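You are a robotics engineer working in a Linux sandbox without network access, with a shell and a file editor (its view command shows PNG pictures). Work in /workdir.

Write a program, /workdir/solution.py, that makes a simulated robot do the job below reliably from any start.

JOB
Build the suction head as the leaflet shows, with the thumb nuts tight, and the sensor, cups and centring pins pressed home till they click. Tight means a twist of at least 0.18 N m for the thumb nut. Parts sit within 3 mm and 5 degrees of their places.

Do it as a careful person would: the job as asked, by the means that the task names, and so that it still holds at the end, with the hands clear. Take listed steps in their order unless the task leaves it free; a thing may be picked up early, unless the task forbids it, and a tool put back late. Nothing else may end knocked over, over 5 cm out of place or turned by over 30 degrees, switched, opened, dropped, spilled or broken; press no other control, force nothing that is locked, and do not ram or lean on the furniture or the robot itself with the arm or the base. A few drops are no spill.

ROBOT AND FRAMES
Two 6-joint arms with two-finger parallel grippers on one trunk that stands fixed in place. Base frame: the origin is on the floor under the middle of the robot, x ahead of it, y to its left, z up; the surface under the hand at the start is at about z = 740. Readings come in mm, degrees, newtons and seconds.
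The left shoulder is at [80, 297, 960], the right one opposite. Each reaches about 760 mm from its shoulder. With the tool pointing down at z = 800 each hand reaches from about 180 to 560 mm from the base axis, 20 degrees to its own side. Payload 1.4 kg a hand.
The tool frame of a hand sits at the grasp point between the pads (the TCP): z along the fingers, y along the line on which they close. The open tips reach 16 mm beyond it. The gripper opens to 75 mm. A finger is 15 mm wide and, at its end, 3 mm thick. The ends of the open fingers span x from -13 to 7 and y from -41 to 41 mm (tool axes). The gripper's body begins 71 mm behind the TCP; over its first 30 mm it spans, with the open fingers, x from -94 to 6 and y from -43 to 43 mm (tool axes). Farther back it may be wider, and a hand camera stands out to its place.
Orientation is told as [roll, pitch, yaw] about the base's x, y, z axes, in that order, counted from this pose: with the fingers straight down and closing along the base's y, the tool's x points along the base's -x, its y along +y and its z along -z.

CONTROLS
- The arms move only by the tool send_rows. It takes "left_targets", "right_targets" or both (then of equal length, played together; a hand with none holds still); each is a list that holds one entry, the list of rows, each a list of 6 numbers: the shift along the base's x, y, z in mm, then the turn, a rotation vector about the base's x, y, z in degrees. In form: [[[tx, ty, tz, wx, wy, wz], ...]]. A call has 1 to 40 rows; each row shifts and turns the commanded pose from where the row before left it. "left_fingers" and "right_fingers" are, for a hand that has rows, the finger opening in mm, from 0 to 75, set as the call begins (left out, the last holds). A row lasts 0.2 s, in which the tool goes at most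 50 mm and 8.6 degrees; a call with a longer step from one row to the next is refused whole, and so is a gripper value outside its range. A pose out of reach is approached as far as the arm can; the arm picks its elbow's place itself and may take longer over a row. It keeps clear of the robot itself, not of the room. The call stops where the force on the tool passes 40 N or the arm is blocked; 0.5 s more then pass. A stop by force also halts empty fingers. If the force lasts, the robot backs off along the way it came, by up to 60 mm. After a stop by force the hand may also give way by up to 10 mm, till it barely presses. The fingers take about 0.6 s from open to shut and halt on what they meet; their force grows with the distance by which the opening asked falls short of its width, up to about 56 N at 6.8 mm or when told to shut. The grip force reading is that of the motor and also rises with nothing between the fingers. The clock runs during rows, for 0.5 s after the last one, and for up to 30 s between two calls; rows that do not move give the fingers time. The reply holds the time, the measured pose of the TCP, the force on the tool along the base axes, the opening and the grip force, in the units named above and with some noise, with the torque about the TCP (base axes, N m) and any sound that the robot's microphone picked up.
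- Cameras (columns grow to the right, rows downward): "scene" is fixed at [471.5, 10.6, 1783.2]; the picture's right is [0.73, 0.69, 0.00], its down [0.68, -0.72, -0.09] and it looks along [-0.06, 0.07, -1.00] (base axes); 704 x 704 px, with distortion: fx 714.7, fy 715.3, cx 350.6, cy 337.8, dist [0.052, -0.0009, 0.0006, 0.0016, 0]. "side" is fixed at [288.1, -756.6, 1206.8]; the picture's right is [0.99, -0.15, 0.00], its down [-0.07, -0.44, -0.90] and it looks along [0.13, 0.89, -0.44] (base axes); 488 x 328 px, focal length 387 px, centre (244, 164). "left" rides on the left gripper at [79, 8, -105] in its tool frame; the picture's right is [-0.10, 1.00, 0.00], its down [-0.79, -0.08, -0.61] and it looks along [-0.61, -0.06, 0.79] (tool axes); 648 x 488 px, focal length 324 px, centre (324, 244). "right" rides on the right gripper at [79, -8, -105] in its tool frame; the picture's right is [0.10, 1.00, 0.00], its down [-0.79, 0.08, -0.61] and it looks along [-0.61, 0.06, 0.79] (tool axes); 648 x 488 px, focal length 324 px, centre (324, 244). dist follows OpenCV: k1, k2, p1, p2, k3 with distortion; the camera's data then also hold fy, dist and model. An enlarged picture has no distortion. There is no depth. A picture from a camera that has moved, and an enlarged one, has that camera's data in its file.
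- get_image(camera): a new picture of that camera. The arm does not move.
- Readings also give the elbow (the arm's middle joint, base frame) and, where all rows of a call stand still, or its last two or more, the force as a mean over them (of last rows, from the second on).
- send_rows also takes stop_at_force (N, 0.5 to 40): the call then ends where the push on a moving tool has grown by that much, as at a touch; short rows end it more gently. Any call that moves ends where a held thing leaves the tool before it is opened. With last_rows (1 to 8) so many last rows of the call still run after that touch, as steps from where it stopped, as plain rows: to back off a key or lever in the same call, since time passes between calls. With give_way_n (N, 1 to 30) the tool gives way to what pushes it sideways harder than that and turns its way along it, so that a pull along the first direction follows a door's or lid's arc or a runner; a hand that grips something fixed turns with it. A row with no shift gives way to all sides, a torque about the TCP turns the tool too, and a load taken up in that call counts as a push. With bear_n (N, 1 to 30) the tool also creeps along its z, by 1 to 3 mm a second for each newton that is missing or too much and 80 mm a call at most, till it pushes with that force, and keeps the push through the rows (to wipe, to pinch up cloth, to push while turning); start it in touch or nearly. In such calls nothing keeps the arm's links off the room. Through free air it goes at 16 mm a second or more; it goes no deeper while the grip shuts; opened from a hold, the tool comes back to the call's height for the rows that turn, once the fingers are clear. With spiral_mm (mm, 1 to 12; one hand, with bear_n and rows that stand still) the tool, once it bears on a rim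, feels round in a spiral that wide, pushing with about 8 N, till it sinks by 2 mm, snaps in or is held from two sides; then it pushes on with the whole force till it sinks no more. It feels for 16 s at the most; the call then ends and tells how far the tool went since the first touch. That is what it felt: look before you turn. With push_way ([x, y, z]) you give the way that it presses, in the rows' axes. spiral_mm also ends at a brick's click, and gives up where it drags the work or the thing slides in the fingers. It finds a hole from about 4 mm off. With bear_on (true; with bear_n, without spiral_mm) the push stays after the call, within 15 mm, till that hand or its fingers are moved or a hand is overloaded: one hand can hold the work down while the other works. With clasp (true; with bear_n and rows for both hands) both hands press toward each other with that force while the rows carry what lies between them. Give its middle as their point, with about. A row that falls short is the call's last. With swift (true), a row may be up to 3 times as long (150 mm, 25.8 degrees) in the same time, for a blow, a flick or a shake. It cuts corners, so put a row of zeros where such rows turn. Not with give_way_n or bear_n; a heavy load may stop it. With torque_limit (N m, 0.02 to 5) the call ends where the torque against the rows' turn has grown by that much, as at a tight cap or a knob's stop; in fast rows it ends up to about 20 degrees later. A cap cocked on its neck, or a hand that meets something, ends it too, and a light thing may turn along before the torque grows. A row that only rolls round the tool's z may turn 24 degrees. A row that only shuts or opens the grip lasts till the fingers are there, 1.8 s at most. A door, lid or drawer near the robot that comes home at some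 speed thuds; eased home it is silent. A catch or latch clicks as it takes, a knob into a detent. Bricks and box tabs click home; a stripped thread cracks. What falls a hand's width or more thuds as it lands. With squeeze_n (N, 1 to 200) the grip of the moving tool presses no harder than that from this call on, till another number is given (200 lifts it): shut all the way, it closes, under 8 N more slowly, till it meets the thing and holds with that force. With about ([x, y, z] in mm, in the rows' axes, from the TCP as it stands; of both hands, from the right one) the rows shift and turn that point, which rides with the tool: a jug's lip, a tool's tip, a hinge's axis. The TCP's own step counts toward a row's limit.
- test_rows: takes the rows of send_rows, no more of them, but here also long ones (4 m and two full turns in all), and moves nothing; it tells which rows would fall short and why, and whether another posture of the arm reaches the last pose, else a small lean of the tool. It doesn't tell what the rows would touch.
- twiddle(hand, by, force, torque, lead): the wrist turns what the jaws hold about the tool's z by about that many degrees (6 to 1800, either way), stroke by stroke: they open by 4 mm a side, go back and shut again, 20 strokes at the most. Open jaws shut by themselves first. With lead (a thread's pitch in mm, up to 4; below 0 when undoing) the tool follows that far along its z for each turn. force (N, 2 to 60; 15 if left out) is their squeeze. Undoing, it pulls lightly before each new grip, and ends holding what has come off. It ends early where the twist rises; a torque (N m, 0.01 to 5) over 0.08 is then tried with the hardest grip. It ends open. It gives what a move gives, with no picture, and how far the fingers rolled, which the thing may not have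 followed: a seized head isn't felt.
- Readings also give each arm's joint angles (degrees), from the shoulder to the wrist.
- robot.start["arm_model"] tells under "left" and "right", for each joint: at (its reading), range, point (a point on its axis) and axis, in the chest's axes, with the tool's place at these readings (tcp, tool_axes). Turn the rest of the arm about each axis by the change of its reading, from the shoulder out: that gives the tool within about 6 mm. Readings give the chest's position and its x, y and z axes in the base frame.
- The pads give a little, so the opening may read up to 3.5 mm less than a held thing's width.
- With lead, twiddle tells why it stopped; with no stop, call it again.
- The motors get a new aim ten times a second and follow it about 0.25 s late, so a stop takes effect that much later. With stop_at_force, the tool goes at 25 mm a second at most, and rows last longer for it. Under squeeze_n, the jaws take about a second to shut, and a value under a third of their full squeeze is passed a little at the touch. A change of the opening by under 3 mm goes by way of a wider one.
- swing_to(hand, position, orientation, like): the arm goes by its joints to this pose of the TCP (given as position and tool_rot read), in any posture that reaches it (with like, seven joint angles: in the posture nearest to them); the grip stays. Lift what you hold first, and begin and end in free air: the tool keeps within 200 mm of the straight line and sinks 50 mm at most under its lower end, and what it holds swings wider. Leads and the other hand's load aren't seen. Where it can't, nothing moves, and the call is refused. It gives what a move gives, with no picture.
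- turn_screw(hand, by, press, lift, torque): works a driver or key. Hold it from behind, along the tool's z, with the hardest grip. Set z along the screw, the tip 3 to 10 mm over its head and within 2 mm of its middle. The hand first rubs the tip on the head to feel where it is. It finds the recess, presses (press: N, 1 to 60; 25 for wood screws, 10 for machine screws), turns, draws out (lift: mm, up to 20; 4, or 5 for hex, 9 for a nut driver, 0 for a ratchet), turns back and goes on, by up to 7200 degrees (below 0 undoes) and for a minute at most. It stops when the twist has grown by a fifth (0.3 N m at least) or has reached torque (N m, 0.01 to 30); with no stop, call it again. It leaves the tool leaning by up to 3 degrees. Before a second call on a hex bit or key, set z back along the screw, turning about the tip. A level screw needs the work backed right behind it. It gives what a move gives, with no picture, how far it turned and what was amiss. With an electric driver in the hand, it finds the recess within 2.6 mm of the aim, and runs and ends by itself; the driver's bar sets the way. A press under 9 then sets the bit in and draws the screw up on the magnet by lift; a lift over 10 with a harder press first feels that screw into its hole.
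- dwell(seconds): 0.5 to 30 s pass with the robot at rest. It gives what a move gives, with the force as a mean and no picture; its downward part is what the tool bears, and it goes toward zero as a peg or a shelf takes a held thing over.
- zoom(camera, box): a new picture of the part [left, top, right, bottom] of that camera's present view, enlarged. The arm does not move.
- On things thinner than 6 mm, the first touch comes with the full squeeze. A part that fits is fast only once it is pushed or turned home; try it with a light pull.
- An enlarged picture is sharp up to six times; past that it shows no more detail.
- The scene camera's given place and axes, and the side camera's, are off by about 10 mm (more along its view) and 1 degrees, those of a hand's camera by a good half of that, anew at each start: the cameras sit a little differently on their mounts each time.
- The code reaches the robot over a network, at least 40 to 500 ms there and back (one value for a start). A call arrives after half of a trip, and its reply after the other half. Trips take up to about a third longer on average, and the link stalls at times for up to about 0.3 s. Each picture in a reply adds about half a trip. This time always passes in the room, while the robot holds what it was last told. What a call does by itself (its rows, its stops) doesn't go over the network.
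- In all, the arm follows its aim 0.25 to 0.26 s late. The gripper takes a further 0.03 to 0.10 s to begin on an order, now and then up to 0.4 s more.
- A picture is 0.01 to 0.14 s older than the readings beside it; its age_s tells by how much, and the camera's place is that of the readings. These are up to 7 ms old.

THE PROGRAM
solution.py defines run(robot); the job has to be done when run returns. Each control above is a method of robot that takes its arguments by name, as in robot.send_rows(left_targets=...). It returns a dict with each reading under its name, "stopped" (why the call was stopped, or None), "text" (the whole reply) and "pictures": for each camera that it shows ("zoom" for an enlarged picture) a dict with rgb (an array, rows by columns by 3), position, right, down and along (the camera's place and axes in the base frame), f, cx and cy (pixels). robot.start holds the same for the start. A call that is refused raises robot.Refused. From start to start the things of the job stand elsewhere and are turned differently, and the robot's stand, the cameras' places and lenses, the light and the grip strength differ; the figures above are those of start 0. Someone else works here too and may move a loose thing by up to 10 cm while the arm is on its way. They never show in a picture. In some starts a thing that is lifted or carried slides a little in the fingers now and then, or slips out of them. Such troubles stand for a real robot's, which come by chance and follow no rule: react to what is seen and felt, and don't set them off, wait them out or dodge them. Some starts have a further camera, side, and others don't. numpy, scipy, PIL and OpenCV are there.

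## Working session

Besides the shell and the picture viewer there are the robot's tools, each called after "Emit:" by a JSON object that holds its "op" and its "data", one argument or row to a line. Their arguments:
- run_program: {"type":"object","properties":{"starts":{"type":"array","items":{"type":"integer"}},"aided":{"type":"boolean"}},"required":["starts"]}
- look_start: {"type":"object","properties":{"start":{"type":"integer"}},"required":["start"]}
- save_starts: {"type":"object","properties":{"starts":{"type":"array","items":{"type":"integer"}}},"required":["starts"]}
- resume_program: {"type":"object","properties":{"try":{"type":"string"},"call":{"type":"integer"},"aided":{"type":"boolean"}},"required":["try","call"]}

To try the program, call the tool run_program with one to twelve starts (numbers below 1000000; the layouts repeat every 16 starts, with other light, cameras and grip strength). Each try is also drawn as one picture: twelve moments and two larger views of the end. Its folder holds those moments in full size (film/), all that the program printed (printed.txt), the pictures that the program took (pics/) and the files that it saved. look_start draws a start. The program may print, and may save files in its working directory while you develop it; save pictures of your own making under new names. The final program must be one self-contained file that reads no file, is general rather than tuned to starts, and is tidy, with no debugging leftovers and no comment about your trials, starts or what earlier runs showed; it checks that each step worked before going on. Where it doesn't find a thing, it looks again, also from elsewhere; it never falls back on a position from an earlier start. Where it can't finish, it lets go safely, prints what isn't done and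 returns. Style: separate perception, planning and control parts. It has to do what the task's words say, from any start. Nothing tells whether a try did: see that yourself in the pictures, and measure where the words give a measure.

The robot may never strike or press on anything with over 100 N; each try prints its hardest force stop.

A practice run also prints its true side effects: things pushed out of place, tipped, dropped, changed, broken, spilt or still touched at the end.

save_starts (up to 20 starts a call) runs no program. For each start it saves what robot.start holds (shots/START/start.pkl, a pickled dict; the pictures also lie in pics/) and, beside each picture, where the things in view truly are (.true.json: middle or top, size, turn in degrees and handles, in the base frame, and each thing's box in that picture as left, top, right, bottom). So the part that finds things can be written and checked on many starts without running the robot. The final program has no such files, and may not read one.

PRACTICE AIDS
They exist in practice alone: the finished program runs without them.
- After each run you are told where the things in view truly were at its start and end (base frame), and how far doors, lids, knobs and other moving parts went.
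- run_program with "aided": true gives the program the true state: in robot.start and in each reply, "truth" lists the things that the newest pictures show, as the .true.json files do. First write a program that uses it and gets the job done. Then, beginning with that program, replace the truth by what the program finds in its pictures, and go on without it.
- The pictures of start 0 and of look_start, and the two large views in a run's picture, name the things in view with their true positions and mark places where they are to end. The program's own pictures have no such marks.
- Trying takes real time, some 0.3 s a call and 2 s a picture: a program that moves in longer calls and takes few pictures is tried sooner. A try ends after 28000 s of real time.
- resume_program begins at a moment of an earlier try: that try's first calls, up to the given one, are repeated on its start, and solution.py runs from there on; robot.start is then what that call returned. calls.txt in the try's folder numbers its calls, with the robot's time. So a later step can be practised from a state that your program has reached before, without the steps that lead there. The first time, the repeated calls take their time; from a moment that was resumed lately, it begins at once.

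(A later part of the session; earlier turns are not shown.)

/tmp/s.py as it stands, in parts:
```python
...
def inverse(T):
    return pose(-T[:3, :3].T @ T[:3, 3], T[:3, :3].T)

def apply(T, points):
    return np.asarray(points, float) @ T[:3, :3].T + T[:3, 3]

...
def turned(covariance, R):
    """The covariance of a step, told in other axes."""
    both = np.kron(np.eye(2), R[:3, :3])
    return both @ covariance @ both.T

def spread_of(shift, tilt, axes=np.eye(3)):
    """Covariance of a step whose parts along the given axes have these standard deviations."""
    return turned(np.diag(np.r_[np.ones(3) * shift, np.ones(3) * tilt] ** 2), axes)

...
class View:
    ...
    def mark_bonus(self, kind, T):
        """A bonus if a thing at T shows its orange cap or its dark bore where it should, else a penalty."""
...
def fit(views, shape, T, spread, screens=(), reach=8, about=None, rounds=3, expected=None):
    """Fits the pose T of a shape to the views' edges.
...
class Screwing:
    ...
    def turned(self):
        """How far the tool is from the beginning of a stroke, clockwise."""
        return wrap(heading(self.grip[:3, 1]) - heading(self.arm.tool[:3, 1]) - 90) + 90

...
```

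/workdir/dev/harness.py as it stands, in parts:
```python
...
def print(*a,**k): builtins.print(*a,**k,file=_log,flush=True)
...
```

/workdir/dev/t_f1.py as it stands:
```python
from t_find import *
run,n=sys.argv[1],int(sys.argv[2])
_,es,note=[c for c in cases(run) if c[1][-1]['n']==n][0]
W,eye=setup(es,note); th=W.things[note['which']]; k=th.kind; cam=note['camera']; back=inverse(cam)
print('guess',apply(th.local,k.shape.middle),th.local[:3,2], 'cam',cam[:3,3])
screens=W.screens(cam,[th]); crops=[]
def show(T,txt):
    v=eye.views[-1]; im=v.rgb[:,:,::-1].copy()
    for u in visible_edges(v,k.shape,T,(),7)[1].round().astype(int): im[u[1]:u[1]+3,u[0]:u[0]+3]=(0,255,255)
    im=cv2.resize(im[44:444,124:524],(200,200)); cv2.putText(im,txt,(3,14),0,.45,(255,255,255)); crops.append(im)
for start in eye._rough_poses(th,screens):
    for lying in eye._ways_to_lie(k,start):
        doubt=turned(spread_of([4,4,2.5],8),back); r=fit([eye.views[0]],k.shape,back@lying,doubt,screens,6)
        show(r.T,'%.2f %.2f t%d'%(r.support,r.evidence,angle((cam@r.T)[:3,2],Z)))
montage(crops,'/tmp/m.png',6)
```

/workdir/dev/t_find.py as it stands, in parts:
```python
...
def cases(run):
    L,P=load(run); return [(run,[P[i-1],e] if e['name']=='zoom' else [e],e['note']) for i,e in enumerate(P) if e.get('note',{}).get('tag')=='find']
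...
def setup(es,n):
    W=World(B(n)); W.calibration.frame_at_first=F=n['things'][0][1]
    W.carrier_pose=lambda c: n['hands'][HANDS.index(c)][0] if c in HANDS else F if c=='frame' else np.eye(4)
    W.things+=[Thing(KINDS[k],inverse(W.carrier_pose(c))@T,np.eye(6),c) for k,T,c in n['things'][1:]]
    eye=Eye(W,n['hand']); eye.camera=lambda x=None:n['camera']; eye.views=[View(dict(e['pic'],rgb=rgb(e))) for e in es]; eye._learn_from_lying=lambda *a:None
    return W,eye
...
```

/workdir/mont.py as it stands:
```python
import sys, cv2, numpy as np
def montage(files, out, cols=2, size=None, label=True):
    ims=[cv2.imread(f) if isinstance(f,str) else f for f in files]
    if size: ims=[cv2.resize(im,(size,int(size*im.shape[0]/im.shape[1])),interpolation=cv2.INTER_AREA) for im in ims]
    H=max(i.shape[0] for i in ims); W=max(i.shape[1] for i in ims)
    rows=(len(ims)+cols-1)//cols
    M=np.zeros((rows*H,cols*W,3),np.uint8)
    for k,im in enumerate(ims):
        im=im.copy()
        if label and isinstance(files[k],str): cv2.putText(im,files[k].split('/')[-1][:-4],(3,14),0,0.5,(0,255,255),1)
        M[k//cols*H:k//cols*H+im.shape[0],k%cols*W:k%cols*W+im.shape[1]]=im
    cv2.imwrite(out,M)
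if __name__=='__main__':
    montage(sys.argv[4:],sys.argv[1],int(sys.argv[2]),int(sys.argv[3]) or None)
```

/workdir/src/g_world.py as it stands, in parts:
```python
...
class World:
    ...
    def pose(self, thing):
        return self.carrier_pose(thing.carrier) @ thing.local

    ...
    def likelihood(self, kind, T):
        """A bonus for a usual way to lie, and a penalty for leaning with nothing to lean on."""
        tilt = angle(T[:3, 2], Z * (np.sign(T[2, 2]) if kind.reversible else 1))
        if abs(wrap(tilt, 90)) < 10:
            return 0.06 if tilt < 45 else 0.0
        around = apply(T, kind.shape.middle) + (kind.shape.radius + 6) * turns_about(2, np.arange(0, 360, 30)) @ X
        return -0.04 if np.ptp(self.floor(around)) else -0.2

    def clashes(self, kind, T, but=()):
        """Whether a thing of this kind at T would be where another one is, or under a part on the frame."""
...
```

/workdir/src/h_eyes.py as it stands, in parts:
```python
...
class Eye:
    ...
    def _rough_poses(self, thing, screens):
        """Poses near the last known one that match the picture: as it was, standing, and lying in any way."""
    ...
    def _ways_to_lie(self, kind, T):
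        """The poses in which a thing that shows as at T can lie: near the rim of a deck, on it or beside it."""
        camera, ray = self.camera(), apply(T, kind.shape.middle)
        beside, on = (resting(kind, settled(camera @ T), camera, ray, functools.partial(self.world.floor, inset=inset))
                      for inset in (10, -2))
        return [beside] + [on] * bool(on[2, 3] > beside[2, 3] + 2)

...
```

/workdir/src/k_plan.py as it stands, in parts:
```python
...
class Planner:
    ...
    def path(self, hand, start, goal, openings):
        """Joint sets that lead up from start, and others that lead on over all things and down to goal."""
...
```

```bash
cd /workdir && for a in "113 490" "116 313" "120 574" "123 593"; do set -- $a; echo == $a; grep -B7 "TROUBLE $2" runs/023_start$1/log.txt | cut -c1-150 | sed 's/  */ /g'; done; grep -A6 "TROUBLE 490" runs/023_start113/log.txt | cut -c1-150| sed 's/  */ /g'; echo; grep -B14 -A8 "trouble at the seat" runs/023_start113/log.txt | cut -c1-150| sed 's/  */ /g'
```

```text
== 113 490
 pushed [[-0.31, -0.55, -7.38]]
 go [ 11. 11. -63. 56. 39. 23.] [ 15. 87. -58. 32. 32. -33.] [0.1 0.2 1.8]
 turned 180 [[0.77, 0.26, -7.68]] 
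 go [-17. 53. 40. -59. 25. -12.] [-27. 15. -58. 32. -32. -33.] [ 1.5 1.5 -6.2]
 pulled 0.91 [-2.2, 1.2, -4.6]
 go [ -14. 16. -136. -228. 2. -5.] [-19. -95. -58. 32. 1. -9.] [11. -9.9 5.8]
 resync [ -14. 16. -136. -228. 2. -5.]
TROUBLE 490 Blocked('the arm fell short')
== 116 313
 go [ 15. -70. 70. -30. 60. 5.] [-22. -68. 43. 26. 38. -43.] [-1.5 -1.6 -0.1]
 scene frame 0.8
SURVEY 311 23 [430.4 158.5 740. ] [(1.15, 'pin tray'), (1.16, 'sensor tray')]
CK 311
ROUTE thumb nut [600.4 132.2 739.7] [100. -55. 74.7] left 1.7 625.4
 go [ 20. 16. -242. 30. 22. -3.] [ 28. 71. -57. -37. -32. -43.] [ 8.2 -2.6 10.3]
 resync [ 20. 16. -242. 30. 22. -3.]
TROUBLE 313 Blocked('the arm fell short')
== 120 574
 pushed [[-0.63, -0.71, -6.31]]
 go [ 13. -33. 44. -20. -58. 33.] [ 24. 80. -39. 33. 31. -39.] [-2.4 -1.4 1.2]
 turned 175 [[-2.05, -1.03, -7.49]] 
 go [ -8. 64. 21. -33. -51. -42.] [ -5. -93. -39. 33. 31. 0.] [-0.9 -0.4 -5.8]
 pulled 1.41 [3.7, -3.6, -3.0]
 go [ -14. -38. -96. -228. 0. -21.] [-20. -93. -39. 33. 15. -36.] [10.7 -8.9 7.5]
 resync [ -14. -38. -96. -228. 0. -21.]
TROUBLE 574 Blocked('the arm fell short')
== 123 593
 find thumb nut 0.59 351 [(0.59, 137), (0.54, 137), (0.33, 43)] was 137 off [-2.2 -1.2 2.9]
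 learnt [ 0.2 0.1 -0.1 0. -0. -0. ] rest 758.1 754.6
 pic 588 find
 take left 13.5 [ -7. -1.8 2.2 -1.7 9.9 -19.9] slant 0 open 44.0
 go [ -7. 29. -20. 25. -4. 15.] [ 17. 82. -51. 37. -35. -38.] [-0.7 0.5 -1.2]
 go [ -3. -91. -27. 110. -6. -1.] [ 18. 79. 37. -30. 5. -40.] [-0.3 0.1 8.8]
 grip 0.0 [-0.5 1. 8.9 -0.1 0. 0.2] [ 0.4 -0.2 0.8 0.2 -0.1 -0.4]
TROUBLE 593 Astray('the fingers did not get the thumb nut')
TROUBLE 490 Blocked('the arm fell short')
 go [ 1. -18. -153. -260. 11. -6.] [ -6. -95. -58. 32. -5. -8.] [ 11.1 -11.7 11.7]
 resync [ 1. -18. -153. -260. 11. -6.]
TROUBLE 492 Blocked('the arm fell short')
 go [ 7. 2. -126. 63. 9. 7.] [ 2. -95. -58. 32. 0. -2.] [ 0.4 -1. 5.9]
CK 493
 go [ 8. -56. 26. -21. 9. -12.] [-27. -95. 50. -38. 32. 38.] [-0.1 -0.4 1.1]

 slid [[0.0, -1.4, 52.5]] 
 go [-15. -72. -42. 65. -4. -9.] [-28. 72. 43. -44. 10. -30.] [2.2 0.1 8.2]
 slid [[2.4, -0.2, 15.5]] 
 go [ 11. -130. -47. 116. 3. -0.] [ 20. 72. 43. -44. 27. 34.] [ 0.6 -1.8 12.9]
 slid [[1.0, -2.1, 10.3]] 
 wiggled [[1.2, -1.1, 10.0]]
 go [ 5. -72. -5. 17. 4. 3.] [ 4. 72. 43. -44. -8. -4.] [ 0.9 -1.2 6.8]
 slid [[1.3, -1.6, 8.8]] 
 wiggled [[0.9, -1.1, 7.9]]
 frame moved? 0.71 0.71
 frame 0.71 1274 tool [ 0.3 0.1 1.3 0.2 -0.3 -0.1] place [-0.4 -0.3 0.1]
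 sight spacer sleeve 0.0 0 [-0. -0. -0. 0. 0. 0.] along -0.0 sd [0.5 0.1 0.8 1.5 0.9 2.3]
 sight spacer sleeve 0.0 0 [-0. -0. -0. 0. 0. 0.] along -0.0 sd [0.5 0.1 0.8 1.5 0.9 2.3]
 pic 148 seat
 trouble at the seat Trouble('the spacer sleeve does not show in the fingers')
 go [-12. 9. 16. -2. -2. -0.] [-15. -74. -56. 44. -10. -12.] [-0. 1.4 -1.8]
 frame moved? 0.71 0.71
 frame 0.71 815 tool [-0.4 0. -1.2 0.1 0. 0. ] place [ 0.5 -0.2 -0.1]
 sight spacer sleeve 0.73 130 [-0.1 0.1 -8.7 1.2 -0.6 0. ] along 5.4 sd [0.3 0.3 0.4 0.5 0.5 0.5]
 pic 153 done
 inspect True [[-0.13, 0.15, 0.98]] tilt 1.3
SEAT spacer sleeve 1.0 True 341
CK 153
```

```bash
cd /workdir/dev && cat t_q.py; python3 t_q.py 023_start113 485 494; python3 t_q.py 023_start120 570 577;  python3 t_q.py 023_start116 311 315; cat ../src/o_nuts.py
```

```text
import pickle,sys,numpy as np
np.set_printoptions(suppress=True,linewidth=200,precision=1)
run,a,b=sys.argv[1],int(sys.argv[2]),int(sys.argv[3])
L=pickle.load(open(f'/workdir/runs/{run}/log.pkl','rb'))
for e in L:
    if a<=e['n']<=b and e['name'] in('send_rows','swing_to'):
        h='left' if 'left_targets' in e['kw'] or e['kw'].get('hand')=='left' else 'right'
        r=e['r']; print(e['n'],e['name'][:5],h[0],np.array(r[h+'_joint angles']),np.array(r[h+'_position']),np.array(r[h+'_wrist_force']),len(e['kw'].get(h+'_targets',[[]])[0]),r['stopped'] or '')
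485 send_ l [  47.3   58.3    0.    46.8   78.    73.7 -115.2] [394.1 -75.  847.9] [-2.4  2.3  0.5] 36 
486 send_ l [  47.2   58.7    0.    45.7   79.1   73.7 -115.4] [395.  -73.6 848.7] [-2.2  1.2 -4.6] 7 
487 send_ l [  47.2   58.8    0.    45.6   79.    73.8 -115.5] [395.  -74.  848.3] [-0.8  0.1 -1.4] 2 
488 send_ l [  47.2   58.8    0.    45.7   79.    73.8 -115.5] [394.7 -74.1 848.3] [-0.9  1.6 -0.6] 1 
489 send_ l [  47.1   57.1    0.    40.1   80.9   73.8 -115.5] [407.7 -86.  887.7] [ 2.5 -5.3  0.1] 6 
490 swing l [  47.1   57.     0.    40.2   80.3   73.8 -115.5] [409.2 -87.5 889.1] [-4.4  4.5 -3. ] 0 
491 send_ l [  47.    55.     0.    35.9   80.    73.8 -115.5] [ 421.8 -100.7  929. ] [ 3.1 -3.6 -0.2] 6 
492 swing l [  47.1   54.9    0.    36.4   79.4   73.9 -115.5] [ 422.5 -101.2  927.5] [-7.   7.3 -3.3] 0 
493 send_ l [  47.1   51.7    0.    35.6   79.6   74.  -115.5] [ 423.6 -102.9  961.1] [ 3.8 -4.8  1.7] 5 
494 send_ l [-74.9  -0.5   0.  105.3  69.8  90.1  -0.1] [124.4 540.4 976.5] [1.2 2.7 2.1] 33 
570 send_ l [  44.7   58.3    0.    47.3   79.7   61.7 -106.2] [376.5 -71.8 849.9] [ 3.7 -3.6 -3. ] 8 
571 send_ l [  44.7   58.4    0.    47.4   79.6   61.6 -106.3] [376.8 -71.9 848.9] [-0.7 -0.5  0. ] 2 
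572 send_ l [  44.7   58.4    0.    47.4   79.6   61.5 -106.3] [375.8 -72.6 849.1] [ 1.9 -1.6  0.2] 1 
573 send_ l [  44.6   57.1    0.    40.2   83.5   61.5 -106.5] [387.7 -82.2 891.6] [-3.9  3.2 -2.1] 6 
574 swing l [  44.6   57.2    0.    40.4   82.9   61.6 -106.4] [388.4 -83.3 889.8] [-0.8  0.7 -0.6] 0 
575 send_ l [  44.6   54.9    0.    38.1   83.2   61.6 -106.5] [395.4 -88.8 919.5] [-2.   1.7 -3.1] 5 
576 swing l [  44.5   55.1    0.    38.    82.8   61.6 -106.5] [396.9 -90.4 919. ] [ 2.  -2.3  0.7] 0 
577 send_ l [-75.2  -0.4   0.  104.8  70.1  89.9  -0.1] [124.2 541.1 977.8] [0.8 2.6 1.9] 32 
312 send_ l [  8.5  69.3   0.   37.9  56.2  48.7 -61.6] [604.6 136.6 817.1] [ 2.6 -0.3  1.9] 23 
313 swing l [  8.4  69.9   0.   37.1  56.8  48.7 -61.6] [604.2 137.8 815.1] [ 4.5 -0.6  1.2] 0 
314 send_ l [  8.4  67.6   0.   34.4  59.4  48.7 -61.6] [610.2 137.2 849.2] [ 4.  -0.4  1.2] 5 
315 send_ l [-74.8  -0.1   0.  106.9  70.1  90.    0.2] [123.1 532.1 968.4] [-1.2 -3.1 -4.8] 23 
# ======================================================================================
# Control: the thumb nuts
# ======================================================================================

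PITCH = 1.25


def swivel(arm, axis, degrees, rise, press=0.0, pace=44.0, **options):
    """Turns the tool clockwise about an upright axis while it rises so far. Tells whether the rows ran."""
    step = np.r_[rise * Z, -degrees * Z]
    tools = np.array([nudged(arm.tool, share * step, axis) for share in np.linspace(0, 1, int(abs(degrees) / 3) + 2)])
    return arm.follow(arm.joints(pose(-press * Z) @ tools[1:]), pace, **options)


class Threading(Fitting):
    """Starts a held nut on its stud."""

    def takes(self):
        """Slides the nut down to the thread, turns it there, and tries it with a light pull."""
        if not super().takes():
            return False
        arm, axis, thread = self.arm, self.home()[:3, 3], self.seat.depth - 7.5
        if self.height() > thread + 2.5:
            arm.move(self.joints_at(thread), 5, free=False)
        degrees = arm.planner.room_to_turn(arm.hand, axis, self.part)
        swivel(arm, axis, degrees, 0, 3.0, 30, free=False)
        print('  turned', degrees, (self.misses() - self.seat.depth * Z).round(2).tolist(), arm.sounds)  # DEV
        if self.height() < thread + 2.5 and self.holds():
            return True
        arm.rise(4, 8)
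        swivel(arm, axis, -degrees, 0)
        return False

    def push_home(self):
        """The rest of the way is not pushed but turned."""


class Screwing:
    """Runs a nut that has caught on its stud down, stroke by stroke, and tightens it.

    The strokes are made with a light squeeze, so that the pads slip before the frame turns.
    """

    SQUEEZE, OPENING = 15, 39.0
    STALL, TWIST = 0.25, 0.75

    def __init__(self, arm, seat, first, degrees):
        self.arm, self.world, self.seat, self.nut, self.degrees = arm, arm.world, seat, seat.part, degrees
        self.grip = shifted(first, -self.axis())

    def axis(self):
        return self.world.pose(self.nut)[:3, 3]

    def height(self):
        return self.nut.local[2, 3] - self.seat.local[2, 3]

    def look(self):
        self.arm.relax()
        self.world.calibration.frame_disturbed(1.0, 0.5)
        height = inspect(self.arm, self.seat)
        if height is None:
            raise Astray("the thumb nut does not show on its stud")
        self.nut.local = shifted(self.seat.local, max(height, 0) * Z)

    def take_hold(self, squeeze):
        """Shuts the fingers on the nut. Gives the point of its axis between them, in the tool frame."""
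        if not 21 < self.arm.grip(squeeze) < 28:
            raise Astray("the fingers did not get the thumb nut")
        return apply(inverse(self.arm.tool), self.axis() + 13 * Z) * (1, 0, 1)

    def let_go(self):
        self.arm.ease()
        self.arm.release(self.OPENING)

    def turned(self):
        """How far the tool is from the beginning of a stroke, clockwise."""
        return wrap(heading(self.grip[:3, 1]) - heading(self.arm.tool[:3, 1]) - 90) + 90

    def swing_back(self):
        first, turned = shifted(self.grip, self.axis()), self.turned()
        self.arm.follow(self.arm.joints(np.array([nudged(first, np.r_[0, 0, 0, -degrees * Z], self.axis())
                                                  for degrees in np.linspace(turned, 0, int(abs(turned) / 3) + 2)])))

    def stroke(self, press):
        """Turns the nut once, and comes back. Gives how far it went, and whether it stalled."""
        centre, begun = self.take_hold(self.SQUEEZE), self.turned()
        ran = swivel(self.arm, apply(self.arm.tool, centre), self.degrees, -PITCH * self.degrees / 360, press,
                     free=False, torque_limit=self.STALL)
        degrees, stalled = self.turned() - begun, not ran or np.abs(self.arm.aim - self.arm.q)[4:].max() > 1.4
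        print(' stroke', round(degrees), ran, ((self.arm.aim - self.arm.q) * 10).round(), round(self.height(), 2), self.arm.sounds, self.arm.body.readings['time_s'])  # DEV
        self.let_go()
        self.nut.local = shifted(self.nut.local, -min(PITCH * degrees / 360, self.height()) * Z)
        self.swing_back()
        return degrees, stalled

    def tighten(self):
        """Leans on the nut with a twist well over what is asked. Tells whether it bore that twice."""
        centre, borne = self.take_hold(FULL_SQUEEZE), 0
        for _ in range(6):
            before = self.turned()
            self.arm.set_aim(self.arm.bearing(centre, 0 * Z, -self.TWIST * Z))
            borne = borne + 1 if self.turned() - before < 2.0 else 0
            print(' tighten', round(self.turned() - before, 2), ((self.arm.aim - self.arm.q) * 10).round(), self.arm.body.readings[self.arm.hand + '_ft_torque'], self.arm.sounds)  # DEV
            if borne == 2:
                break
        self.let_go()
        return borne == 2

    def run(self):
        """Turns the nut till it is tight. It watches whether the nut comes down as it should."""
        self.arm.move(self.arm.joints(shifted(self.grip, self.axis())), 12)
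        seen, since, idle = self.height(), 0, 0
        while idle < 5:
            degrees, stalled = self.stroke(1.5 if idle or self.height() > 6.5 else 0)
            since += degrees
            if stalled or since > 500 or self.height() < 0.1:
                self.look()
                if self.height() < (3.2 if stalled else 0.3):
                    if self.tighten():
                        return
                    self.swing_back()
                idle = 0 if seen - self.height() > 0.5 else idle + 1
                seen, since = min(seen, self.height()), 0
        raise Trouble("the thumb nut does not go down")
```

```bash
cd /workdir && cat src/n_skills.py; sed -n 1,58p src/f_arm.py
```

```text
# ======================================================================================
# Control: setting a held part on its seat
# ======================================================================================

class Astray(Trouble):
    """Something is not where it was seen."""


class Fitting:
    """The work of one arm at one seat, with the part in its fingers."""

    HOVER, GAP = 14.0, 5.0
    SLIP = spread_of([2.0, 0.5, 2.0], [2, 6, 2])
    CREEP = spread_of([0.15, 0.1, 0.15], 0.3)

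    def __init__(self, arm, seat, part):
        self.arm, self.world, self.seat, self.part = arm, arm.world, seat, part

    def home(self):
        """The pose that the part is to have."""
        return alike(self.part.kind, self.world.pose(self.seat.base) @ self.seat.local, self.world.pose(self.part))

    def joints_at(self, height):
        """The joints with which the part is so high over its seat."""
        return self.arm.joints(shifted(self.home(), height * Z) @ inverse(self.part.local))

    def tip(self):
        """The middle of the points at which the part meets its mate, in the tool frame."""
        return apply(self.part.local, self.seat.points.mean(0))

    def misses(self):
        """How far each of those points is from its place."""
        return apply(self.world.pose(self.part), self.seat.points) - apply(self.home(), self.seat.points)

    def aside(self):
        return np.linalg.norm(self.misses()[:, :2], axis=1).max()

    def height(self):
        return self.misses()[:, 2].max()

    def look(self, slack):
        """Finds the mate and the held part in one picture."""
        eye, world, base = self.arm.eye, self.world, self.seat.base
        eye.look(apply(self.arm.tool, self.tip()) + 6 * Z, 32 + np.ptp(self.seat.points) / 2)
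        if not eye.learn_from_frame():
            raise Astray("the frame is not where it was")
        if base is not world.frame and not eye.sight(base, spread_of([0.4, 0.4, 0.1], 0.1)):
            raise Astray("the %s is not where it was" % base.kind.name)
        pivots = [nudged(self.part.local, np.r_[0, 0, 0, degrees * Y], 6 * Z) for degrees in range(-48, 49, 8)]
        seen = eye.sight(self.part, slack) or eye.sight(self.part, 9 * self.SLIP, pivots)
        overlay(eye, [self.part, world.frame, base], 'seat')  # DEV
        if not seen:
            raise Trouble("the %s does not show in the fingers" % self.part.kind.name)
        print('  misses', self.misses().round(2).tolist(), 'tilt', round(angle(self.world.pose(self.part)[:3, 2], self.home()[:3, 2]), 1))  # DEV

    def approach(self, tool):
        """Brings the part over its seat. Tells whether it still sits in the fingers as it did."""
        self.arm.travel(self.arm.joints(shifted(tool, (self.seat.depth + self.HOVER) * Z)))
        before = max(self.part.local @ self.part.kind.turns(360), key=lambda T: self.arm.tool[2] @ T[:, 2])
        self.part.local = before
        self.look(self.SLIP)
        slip = step_between(before, self.part.local, 6 * Z)
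        return np.linalg.norm(slip[:3]) < 6 and angle(before[:3, 2], self.part.local[:3, 2]) < 7

    def aim_at_mouth(self, offset):
        """Aims the part at the mouth of its mate from just above, and dips it in."""
        arm, mouth = self.arm, self.seat.depth
        clear = self.misses()[:, 2].min() - mouth
        if not self.GAP - 2 < clear < self.GAP + 4:
            arm.dip(self.tip(), clear - self.GAP - 0.5)
        goals = apply(self.home(), self.seat.points) + (mouth - 0.3) * Z + offset * (1, 1, 0)
        off = arm.trim(apply(self.part.local, self.seat.points), goals, unit(arm.levers(self.tip())[:3, 1]), 0.55, 6)
        arm.dip(self.tip(), self.height() - mouth + 2.5)
        print('  dipped', round(off, 2), (self.misses() - mouth * Z).round(2).tolist())  # DEV

    def on_mate(self):
        """Looks whether the part is past the mouth of its mate, though it may have slid in the fingers."""
        self.world.calibration.frame_disturbed(0.4, 0.2)
        self.look(self.SLIP / 4)
        return self.clicked() or self.height() < self.seat.depth - 3.5 and self.aside() < 3.5

    def takes(self):
        """Pushes the part on from the mouth. Tells whether it goes."""
        mouth = self.seat.depth
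        self.arm.move(self.joints_at(mouth - 7), 5, free=False)
        print('  pushed', (self.misses() - mouth * Z).round(2).tolist())  # DEV
        if self.height() > mouth - 4:
            self.wiggle(1.5, 1.0)
            print('  wiggled', (self.misses() - mouth * Z).round(2).tolist())  # DEV
        elif len(self.seat.points) == 1 and self.aside() < 3:
            return True
        if self.on_mate():
            return True
        if abs(self.height() - mouth) < 3.5 and self.aside() < 4:
            highest = self.seat.points[self.misses()[:, 2].argmax()]
            self.world.touches(self.part, highest, self.home()[2, 3] + mouth - 0.3)
        return False

    def enter(self):
        """Gets the part's underside past the mouth of its mate. If it misses, it aims a little aside."""
        arm, hover = self.arm, self.seat.depth + self.GAP + 2
        toward = unit((arm.eye.camera()[:3, 3] - self.home()[:3, 3]) * (1, 1, 0)) * (1 + 0.6 * self.seat.failures)
        for offset in (0 * Z, 0 * Z, toward, -toward, 0.7 * np.cross(toward, Z), 0.7 * np.cross(Z, toward)):
            arm.move(self.joints_at(hover), 8)
            self.look(self.CREEP)
            self.aim_at_mouth(offset)
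            if self.takes():
                return
            arm.ease()
            arm.rise(max(hover - self.misses()[:, 2].min(), 2), 8)
            arm.relax()
        arm.planner.avoid(arm.hand, arm.tool)
        self.seat.failures = (self.seat.failures + 1) % 3
        raise Trouble("the %s does not go onto its seat" % self.part.kind.name)

    def wiggle(self, force, sideways):
        """Bears on the part while pushing it to and fro in several directions."""
        arm, twist = self.arm, 0.1 * sideways * np.ptp(self.seat.points) / 200
        pushes = [(side * sideways * turn(yaw * Z) @ X - force * Z, side * sense * twist * Z)
                  for yaw, sense in ((0, 1), (90, -1), (45, -1), (135, 1)) for side in (1, 1, -1, -1)]
        arm.set_aim(*[arm.bearing(self.tip(), *push) for push in pushes], arm.bearing(self.tip(), -force * Z))

    def slide_home(self):
        """Lowers the part along its mate as far as it goes easily, in short steps while it may catch."""
        catches = 0
        while self.height() > 1.0 and catches < (1 if self.seat.snap else 5) and not self.clicked():
            before = self.height()
            goal = max(before - (8 if before > self.seat.depth - 22 or catches else 45), -2.5)
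            self.arm.move(self.joints_at(goal), 12, free=False)
            print('  slid', self.misses().round(1).tolist(), self.arm.sounds)  # DEV
            if self.height() > max(1.0, before - 0.45 * (before - goal)):
                catches += 1
                if not self.seat.snap:
                    self.wiggle(0.6 + 0.4 * catches, 1.0 + 0.3 * catches)
                    print('  wiggled', self.misses().round(1).tolist())  # DEV
                    if catches in (2, 4) and not self.on_mate() and self.height() > 1.0:
                        self.arm.ease()
                        self.arm.rise(self.seat.depth + self.GAP - self.misses()[:, 2].min(), 10)
                        raise Trouble("the %s sits askew" % self.part.kind.name)

    def clicked(self):
        """Whether the part was heard to snap in, and not to pop out again."""
        return self.seat.snap and max(map(self.arm.sounds.rfind, ("snap", "click"))) > self.arm.sounds.rfind("pop")

    def press(self):
        """Presses the part down till it clicks."""
        for force in (6, 11, 17, 24):
            if not self.clicked() and self.aside() < 5:
                self.arm.set_aim(self.arm.bearing(self.tip(), -force * Z, q=self.joints_at(max(self.height() - 5, 0))))
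                print('  pressed', force, self.misses().round(1).tolist(), self.arm.body.readings[self.arm.hand + '_wrist_force'], self.arm.sounds)  # DEV

    def holds(self):
        """Tries the part with a light pull."""
        low = self.height()
        self.arm.move(self.joints_at(low + 7), 5, free=False)
        print('  pulled', round(self.height() - low, 2), self.arm.sounds, self.arm.body.readings[self.arm.hand + '_wrist_force'])  # DEV
        return self.height() < low + 3.5

    def push_home(self):
        """Takes the part all the way down. One that should click and does not may be fast already."""
        self.seat.pushes += 1
        self.slide_home()
        if self.seat.snap:
            self.press()
            self.seat.fast = self.clicked() or self.height() < 2 and self.holds()
            if not self.seat.fast:
                self.slide_home()
                self.press()
                self.seat.fast = self.clicked()

    def engaged(self):
        """Whether the part may be on its mate."""
        return self.clicked() or (self.height() < self.seat.depth + (-2.5 if self.arm.held_width else 30)
                                  and self.aside() < 8)

    def let_go(self, opening):
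        """Leaves the part where it is."""
        self.arm.set_aim(self.arm.q)
        self.world.hand_over(self.part, "frame")
        self.seat.part = self.part
        self.world.calibration.frame_disturbed(1.0, 0.5)
        self.arm.release(opening)


def inspect(arm, seat):
    """Looks for the part on a seat from where the arm is. Gives how high it sits; None if it isn't there."""
    world, kind, part = arm.world, seat.kind, seat.part
    home = alike(kind, seat.base.local @ seat.local, part.local)
    height = float(np.clip(part.local[2, 3] - home[2, 3], 0, seat.depth))
    arm.eye.look(apply(world.pose(world.frame) @ home, kind.shape.middle) + height * Z, kind.shape.radius + 15)
    if not arm.eye.learn_from_frame([part]):
        raise Astray("the frame is not where it was")
    part.local, part.doubt = shifted(home, height * Z), spread_of([0.5, 0.5, 1.5 + height / 2], [1.5, 1.5, 0.5])
    seen = arm.eye.sight(part, 0 * part.doubt, [shifted(home, up * Z) for up in np.arange(0, seat.depth, 4)])
    overlay(arm.eye, [part, world.frame], 'done')  # DEV
    heights = apply(part.local, kind.shape.middle + seat.points) - apply(home, kind.shape.middle + seat.points)
    print('  inspect', seen, heights.round(2).tolist(), 'tilt', round(angle(part.local[:3, 2], home[:3, 2]), 1))  # DEV
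    return heights[:, 2].max() if seen else None
# ======================================================================================
# The model of the arms: their linkage, and how far they truly are from where they read
# ======================================================================================

HANDS = ("left", "right")
TOOL_DOWN = np.diag([-1.0, 1.0, -1.0])


def turns_about(axis, degrees):
    """Rotation matrices about base axis 0, 1 or 2, for an array of angles."""
    c, s = np.cos(np.radians(degrees)), np.sin(np.radians(degrees))
    R = np.zeros(np.shape(c) + (3, 3))
    i, j = (axis + 1) % 3, (axis + 2) % 3
    R[..., axis, axis], R[..., i, i], R[..., j, j], R[..., i, j], R[..., j, i] = 1, c, c, -s, s
    return R


def poses(p, R):
    """Poses from arrays of places and rotations."""
    T = np.zeros(np.broadcast_shapes(np.shape(p)[:-1], np.shape(R)[:-2]) + (4, 4))
    T[..., :3, :3], T[..., :3, 3], T[..., 3, 3] = R, p, 1
    return T


class Linkage:
    """The six joints of one arm. All methods also take arrays of joint sets or poses."""

    LOW = np.array([-148.0, -88, 24, -88, 2, -118])
    HIGH = np.array([173.0, 118, 175, 88, 178, 118])
    OFFSET, UPPER, FORE, BEND, NECK = 20.0, 264.0, 252.25, 13.76, 73.9
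    TO_TCP = np.array([44.0, 0, 166.3])

    def __init__(self, hand):
        self.mirror = 1 if hand == "right" else -1
        self.shoulder = np.array([60.0, -300 * self.mirror, 960])

    def chain(self, q):
        """The places of the shoulder, the elbow and the two wrist joints."""
        swing = np.radians(self.mirror * q[..., :1])
        out = np.cos(swing) * X + np.sin(swing) * Y
        pitches = np.radians(np.cumsum(q[..., 1:4], -1) - (0, self.BEND, 0))[..., None]
        links = (np.sin(pitches) * out[..., None, :] + np.cos(pitches) * Z) \
            * np.array([[self.UPPER], [self.FORE], [self.NECK]])
        first = (self.shoulder + self.OFFSET * out)[..., None, :]
        return np.cumsum(np.concatenate([first, links], -2), -2)

    def pose(self, q):
        R = (turns_about(2, self.mirror * q[..., 0]) @ turns_about(1, q[..., 1:4].sum(-1) - 180)
             @ turns_about(0, self.mirror * (90 - q[..., 4]))
             @ turns_about(2, -self.mirror * q[..., 5]) @ TOOL_DOWN)
        return poses(self.chain(q)[..., 3, :] + R @ self.TO_TCP, R)

    def joints(self, T):
        """The joints for a pose; not a number where it is too far."""
        wrist = T[..., :3, 3] - T[..., :3, :3] @ self.TO_TCP - self.shoulder
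        swing = np.degrees(np.arctan2(wrist[..., 1], wrist[..., 0]))
        M = turns_about(2, -swing) @ T[..., :3, :3] @ TOOL_DOWN
        pitch = np.arctan2(M[..., 0, 2], M[..., 2, 2]) + math.pi
```

```bash
cd /workdir && grep "ROUTE suction\|TROUBLE\|not found\|find suction" runs/023_start114/log.txt | cut -c1-130 | sed 's/  */ /g'; grep -B4 -A7 "TROUBLE 933" runs/023_start121/log.txt | grep -v "^   go" | cut -c1-130| sed 's/  */ /g'; R=runs/023_start114; python3 mont.py /tmp/m.png 3 400 $R/o0826find.jpg $R/o0890find.jpg runs/023_start121/o0933find.jpg runs/023_start126/o0119find.jpg runs/023_start126/o0264find.jpg runs/023_start116/o0131find.jpg
```

```text
ROUTE suction cup [ 382.7 -183.7 740.5] [-55. 0. 24.] right 0.2 1751.2
 not found suction cup [(-0.06, 0.23), (-0.35, 0.2)]
TROUBLE 826 Astray('the suction cup is not where it was')
ROUTE suction cup [ 378. -396.2 740.4] [-55. 0. 24.] right 0.1 1788.6
 find suction cup 0.8 615 [(1.1, 0)] was 3 off [ 1.1 -0.1 -0.7]
ROUTE suction cup [ 491.7 -313.1 752.3] [55. 0. 24.] right 0.1 1841.6
 find suction cup 0.8 555 [(1.09, 0)] was 1 off [-0. -0.6 -0.2]
ROUTE suction cup [ 366.5 -128.4 740.1] [ 0. 0. 24.] right 0.1 1880.2
 not found suction cup [(-0.13, 0.21), (-0.18, 0.19), (-0.19, 0.2)]
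TROUBLE 890 Astray('the suction cup is not where it was')
ROUTE suction cup [ 296. -189.2 740.4] [55. 0. 24.] left 0.1 1894.4
 find suction cup 0.79 573 [(1.05, 0)] was 1 off [-0.7 -0.6 -0.6]
ROUTE suction cup [ 319.2 -351.6 740.2] [-55. 0. 24.] right 0.1 1951.3
 find suction cup 0.76 561 [(1.05, 0)] was 3 off [ 1.3 0.2 -0.5]
ROUTE suction cup [ 568.8 -359.7 739.8] [ 0. 0. 24.] right 0.1 2017.5
 find suction cup 0.78 561 [(1.05, 0)] was 1 off [-0.3 -0.7 -0.8]
ROUTE suction cup [ 360.8 -109.5 751.9] [ 0. 0. 24.] right 1.7 2075.8
 find suction cup 0.71 556 [(0.9, 88)] was 88 off [-0. -0.1 -0.4]
 not found suction cup [(-0.08, 0.21), (-0.28, 0.21), (-0.33, 0.11)]
 pic 933 find
TROUBLE 933 Astray('the suction cup is not where it was')
CK 933
 scene frame 0.76
SURVEY 944 23 [474.8 125.5 740. ] [(1.17, 'suction cup'), (1.22, 'pin tray')]
ROUTE suction cup [ 484. -123.7 763.3] [ 0. 0. 24.] right 4.5 1973.4
 find suction cup 0.71 544 [(0.94, 88)] was 88 off [-0.2 0.8 -0.7]
```

View /tmp/m.png

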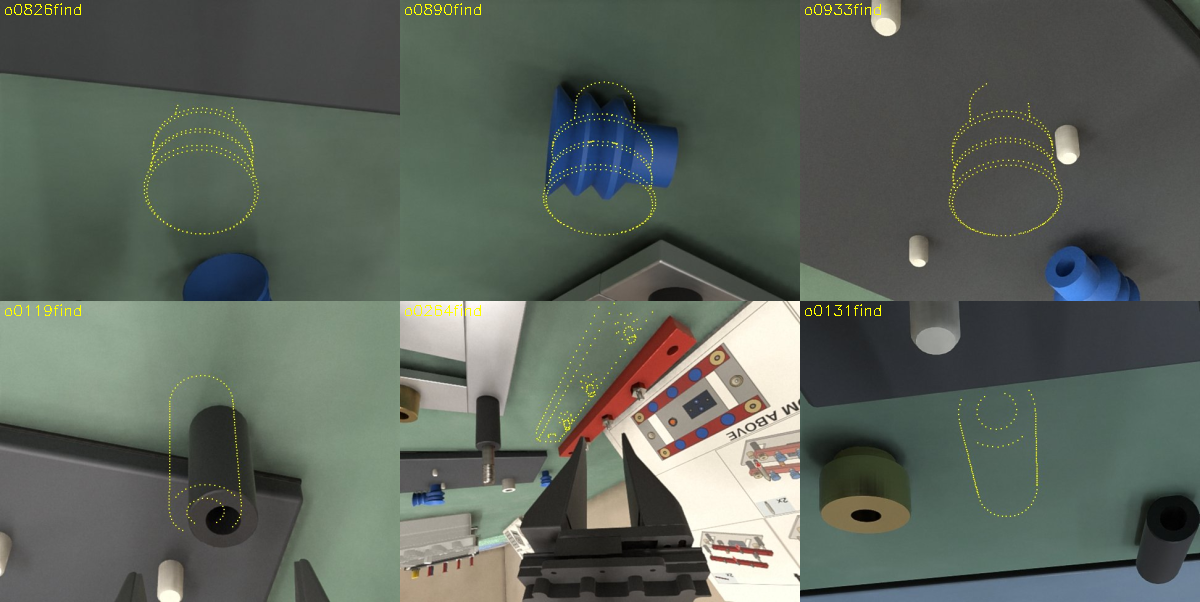

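```bash
cd /workdir/dev && python3 t_f1.py 023_start114 890; cp /tmp/m.png /tmp/a.png; python3 t_f1.py 023_start126 119; python3 -c "
import cv2,numpy as np
cv2.imwrite('/tmp/m.png',np.vstack([cv2.imread('/tmp/a.png'),cv2.imread('/tmp/m.png')]))"; grep -B3 -A8 "TROUBLE 119" ../runs/023_start126/log.txt | grep -v "^   go" | cut -c1-140
```

```text
guess [ 365.9 -128.5  754.4] [-0. -0.  1.] cam [ 245.7 -190.6  858.8]
guess [516.  453.7 763.2] [ 0.1 -0.2  1. ] cam [491.1 552.  938.4]
  not found spacer sleeve [(-0.32, 0.67)]
  pic 119 find
TROUBLE 119 Astray('the spacer sleeve is not where it was')
CK 119
  scene frame 0.81
SURVEY 129 23 [467.5 116.7 740. ] [(0.83, 'thumb nut'), (0.91, 'thumb nut')]
ROUTE spacer sleeve [629.6 266.6 739.8] [100.  55.  14.] left 0.3 260.5
  find spacer sleeve 0.85 280 [(0.99, 1)] was 0 off [ 4.2 -6.2 -1. ]
  learnt [-0.4  1.   0.9  0.  -0.1  0. ] rest 762.0 762.4
```

View /tmp/m.png

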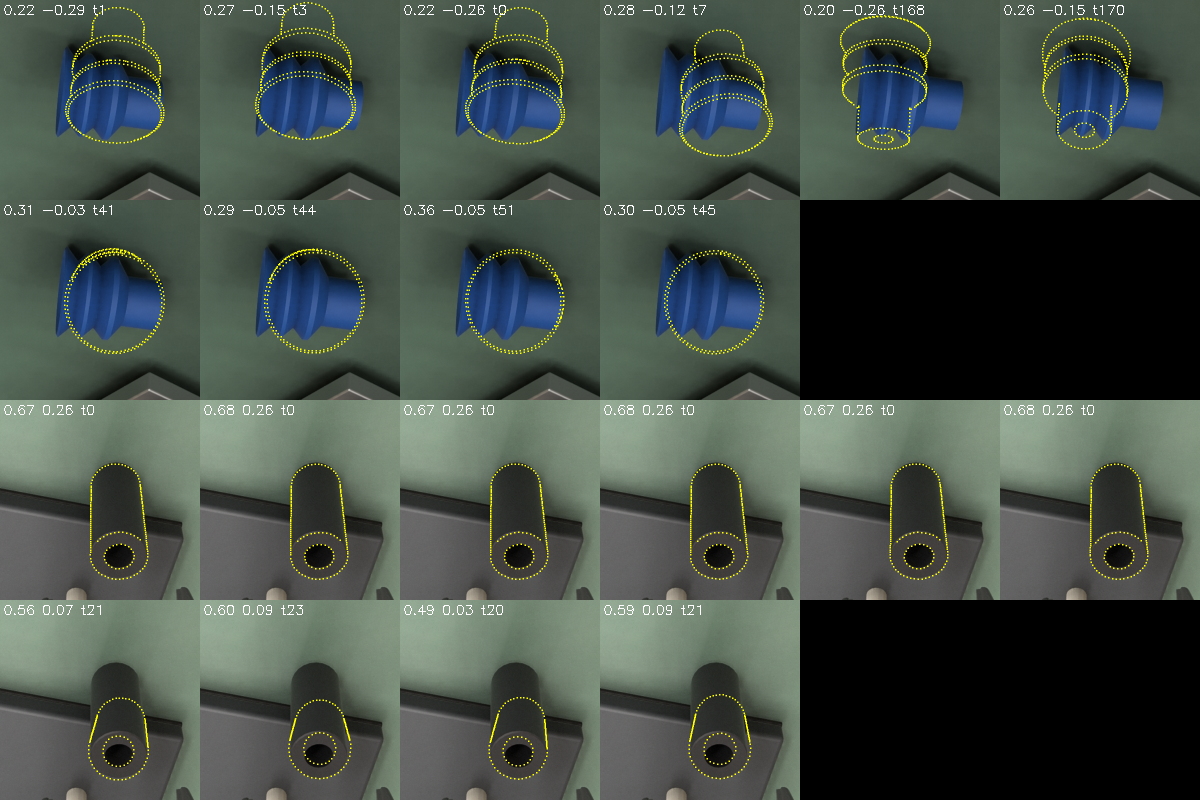

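```bash
cd /workdir/dev && cat > /tmp/q.py <<'E'
import sys; sys.path.insert(0,'/workdir/dev')
from t_find import *
_,es,note=[c for c in cases('023_start126') if c[1][-1]['n']==119][0]
W,eye=setup(es,note); th=W.things[note['which']]; k=th.kind; cam=note['camera']; back=inverse(cam)
screens=W.screens(cam,[th])
start=next(eye._rough_poses(th,screens)); lying=eye._ways_to_lie(k,start)[0]
r=fit([eye.views[0]],k.shape,back@lying,turned(spread_of([4,4,2.5],[2,2,8]),back),screens,6); T=cam@r.T
print(T[:3,3], W.clashes(k,T,[th]), eye.views[0].mark_bonus(k,r.T), W.likelihood(k,T))
for o in W.things:
    if o is not th and W.clashes(k,T,[t for t in W.things if t is not o]): print(o.kind.name,W.pose(o)[:3,3],apply(inverse(W.pose(o)),T[:3,3]))
for o in W.things:
    if o.kind is k: print(o.local[:3,3],o.local[:3,2],o.carrier)
E
python3 /tmp/q.py
```

```text
[522.4 447.8 739.7] True 0.1 0.06
spacer sleeve [521.6 437.2 752.5] [  0.8  10.7 -12.7]
[629.6 266.6 739.8] [0. 0. 1.] table
[521.6 437.2 752.5] [-0.  0.  1.] table
[514.8 457.1 741.1] [ 0.1 -0.2  1. ] table
[324.3 472.6 738.6] [0. 0. 1.] table
```

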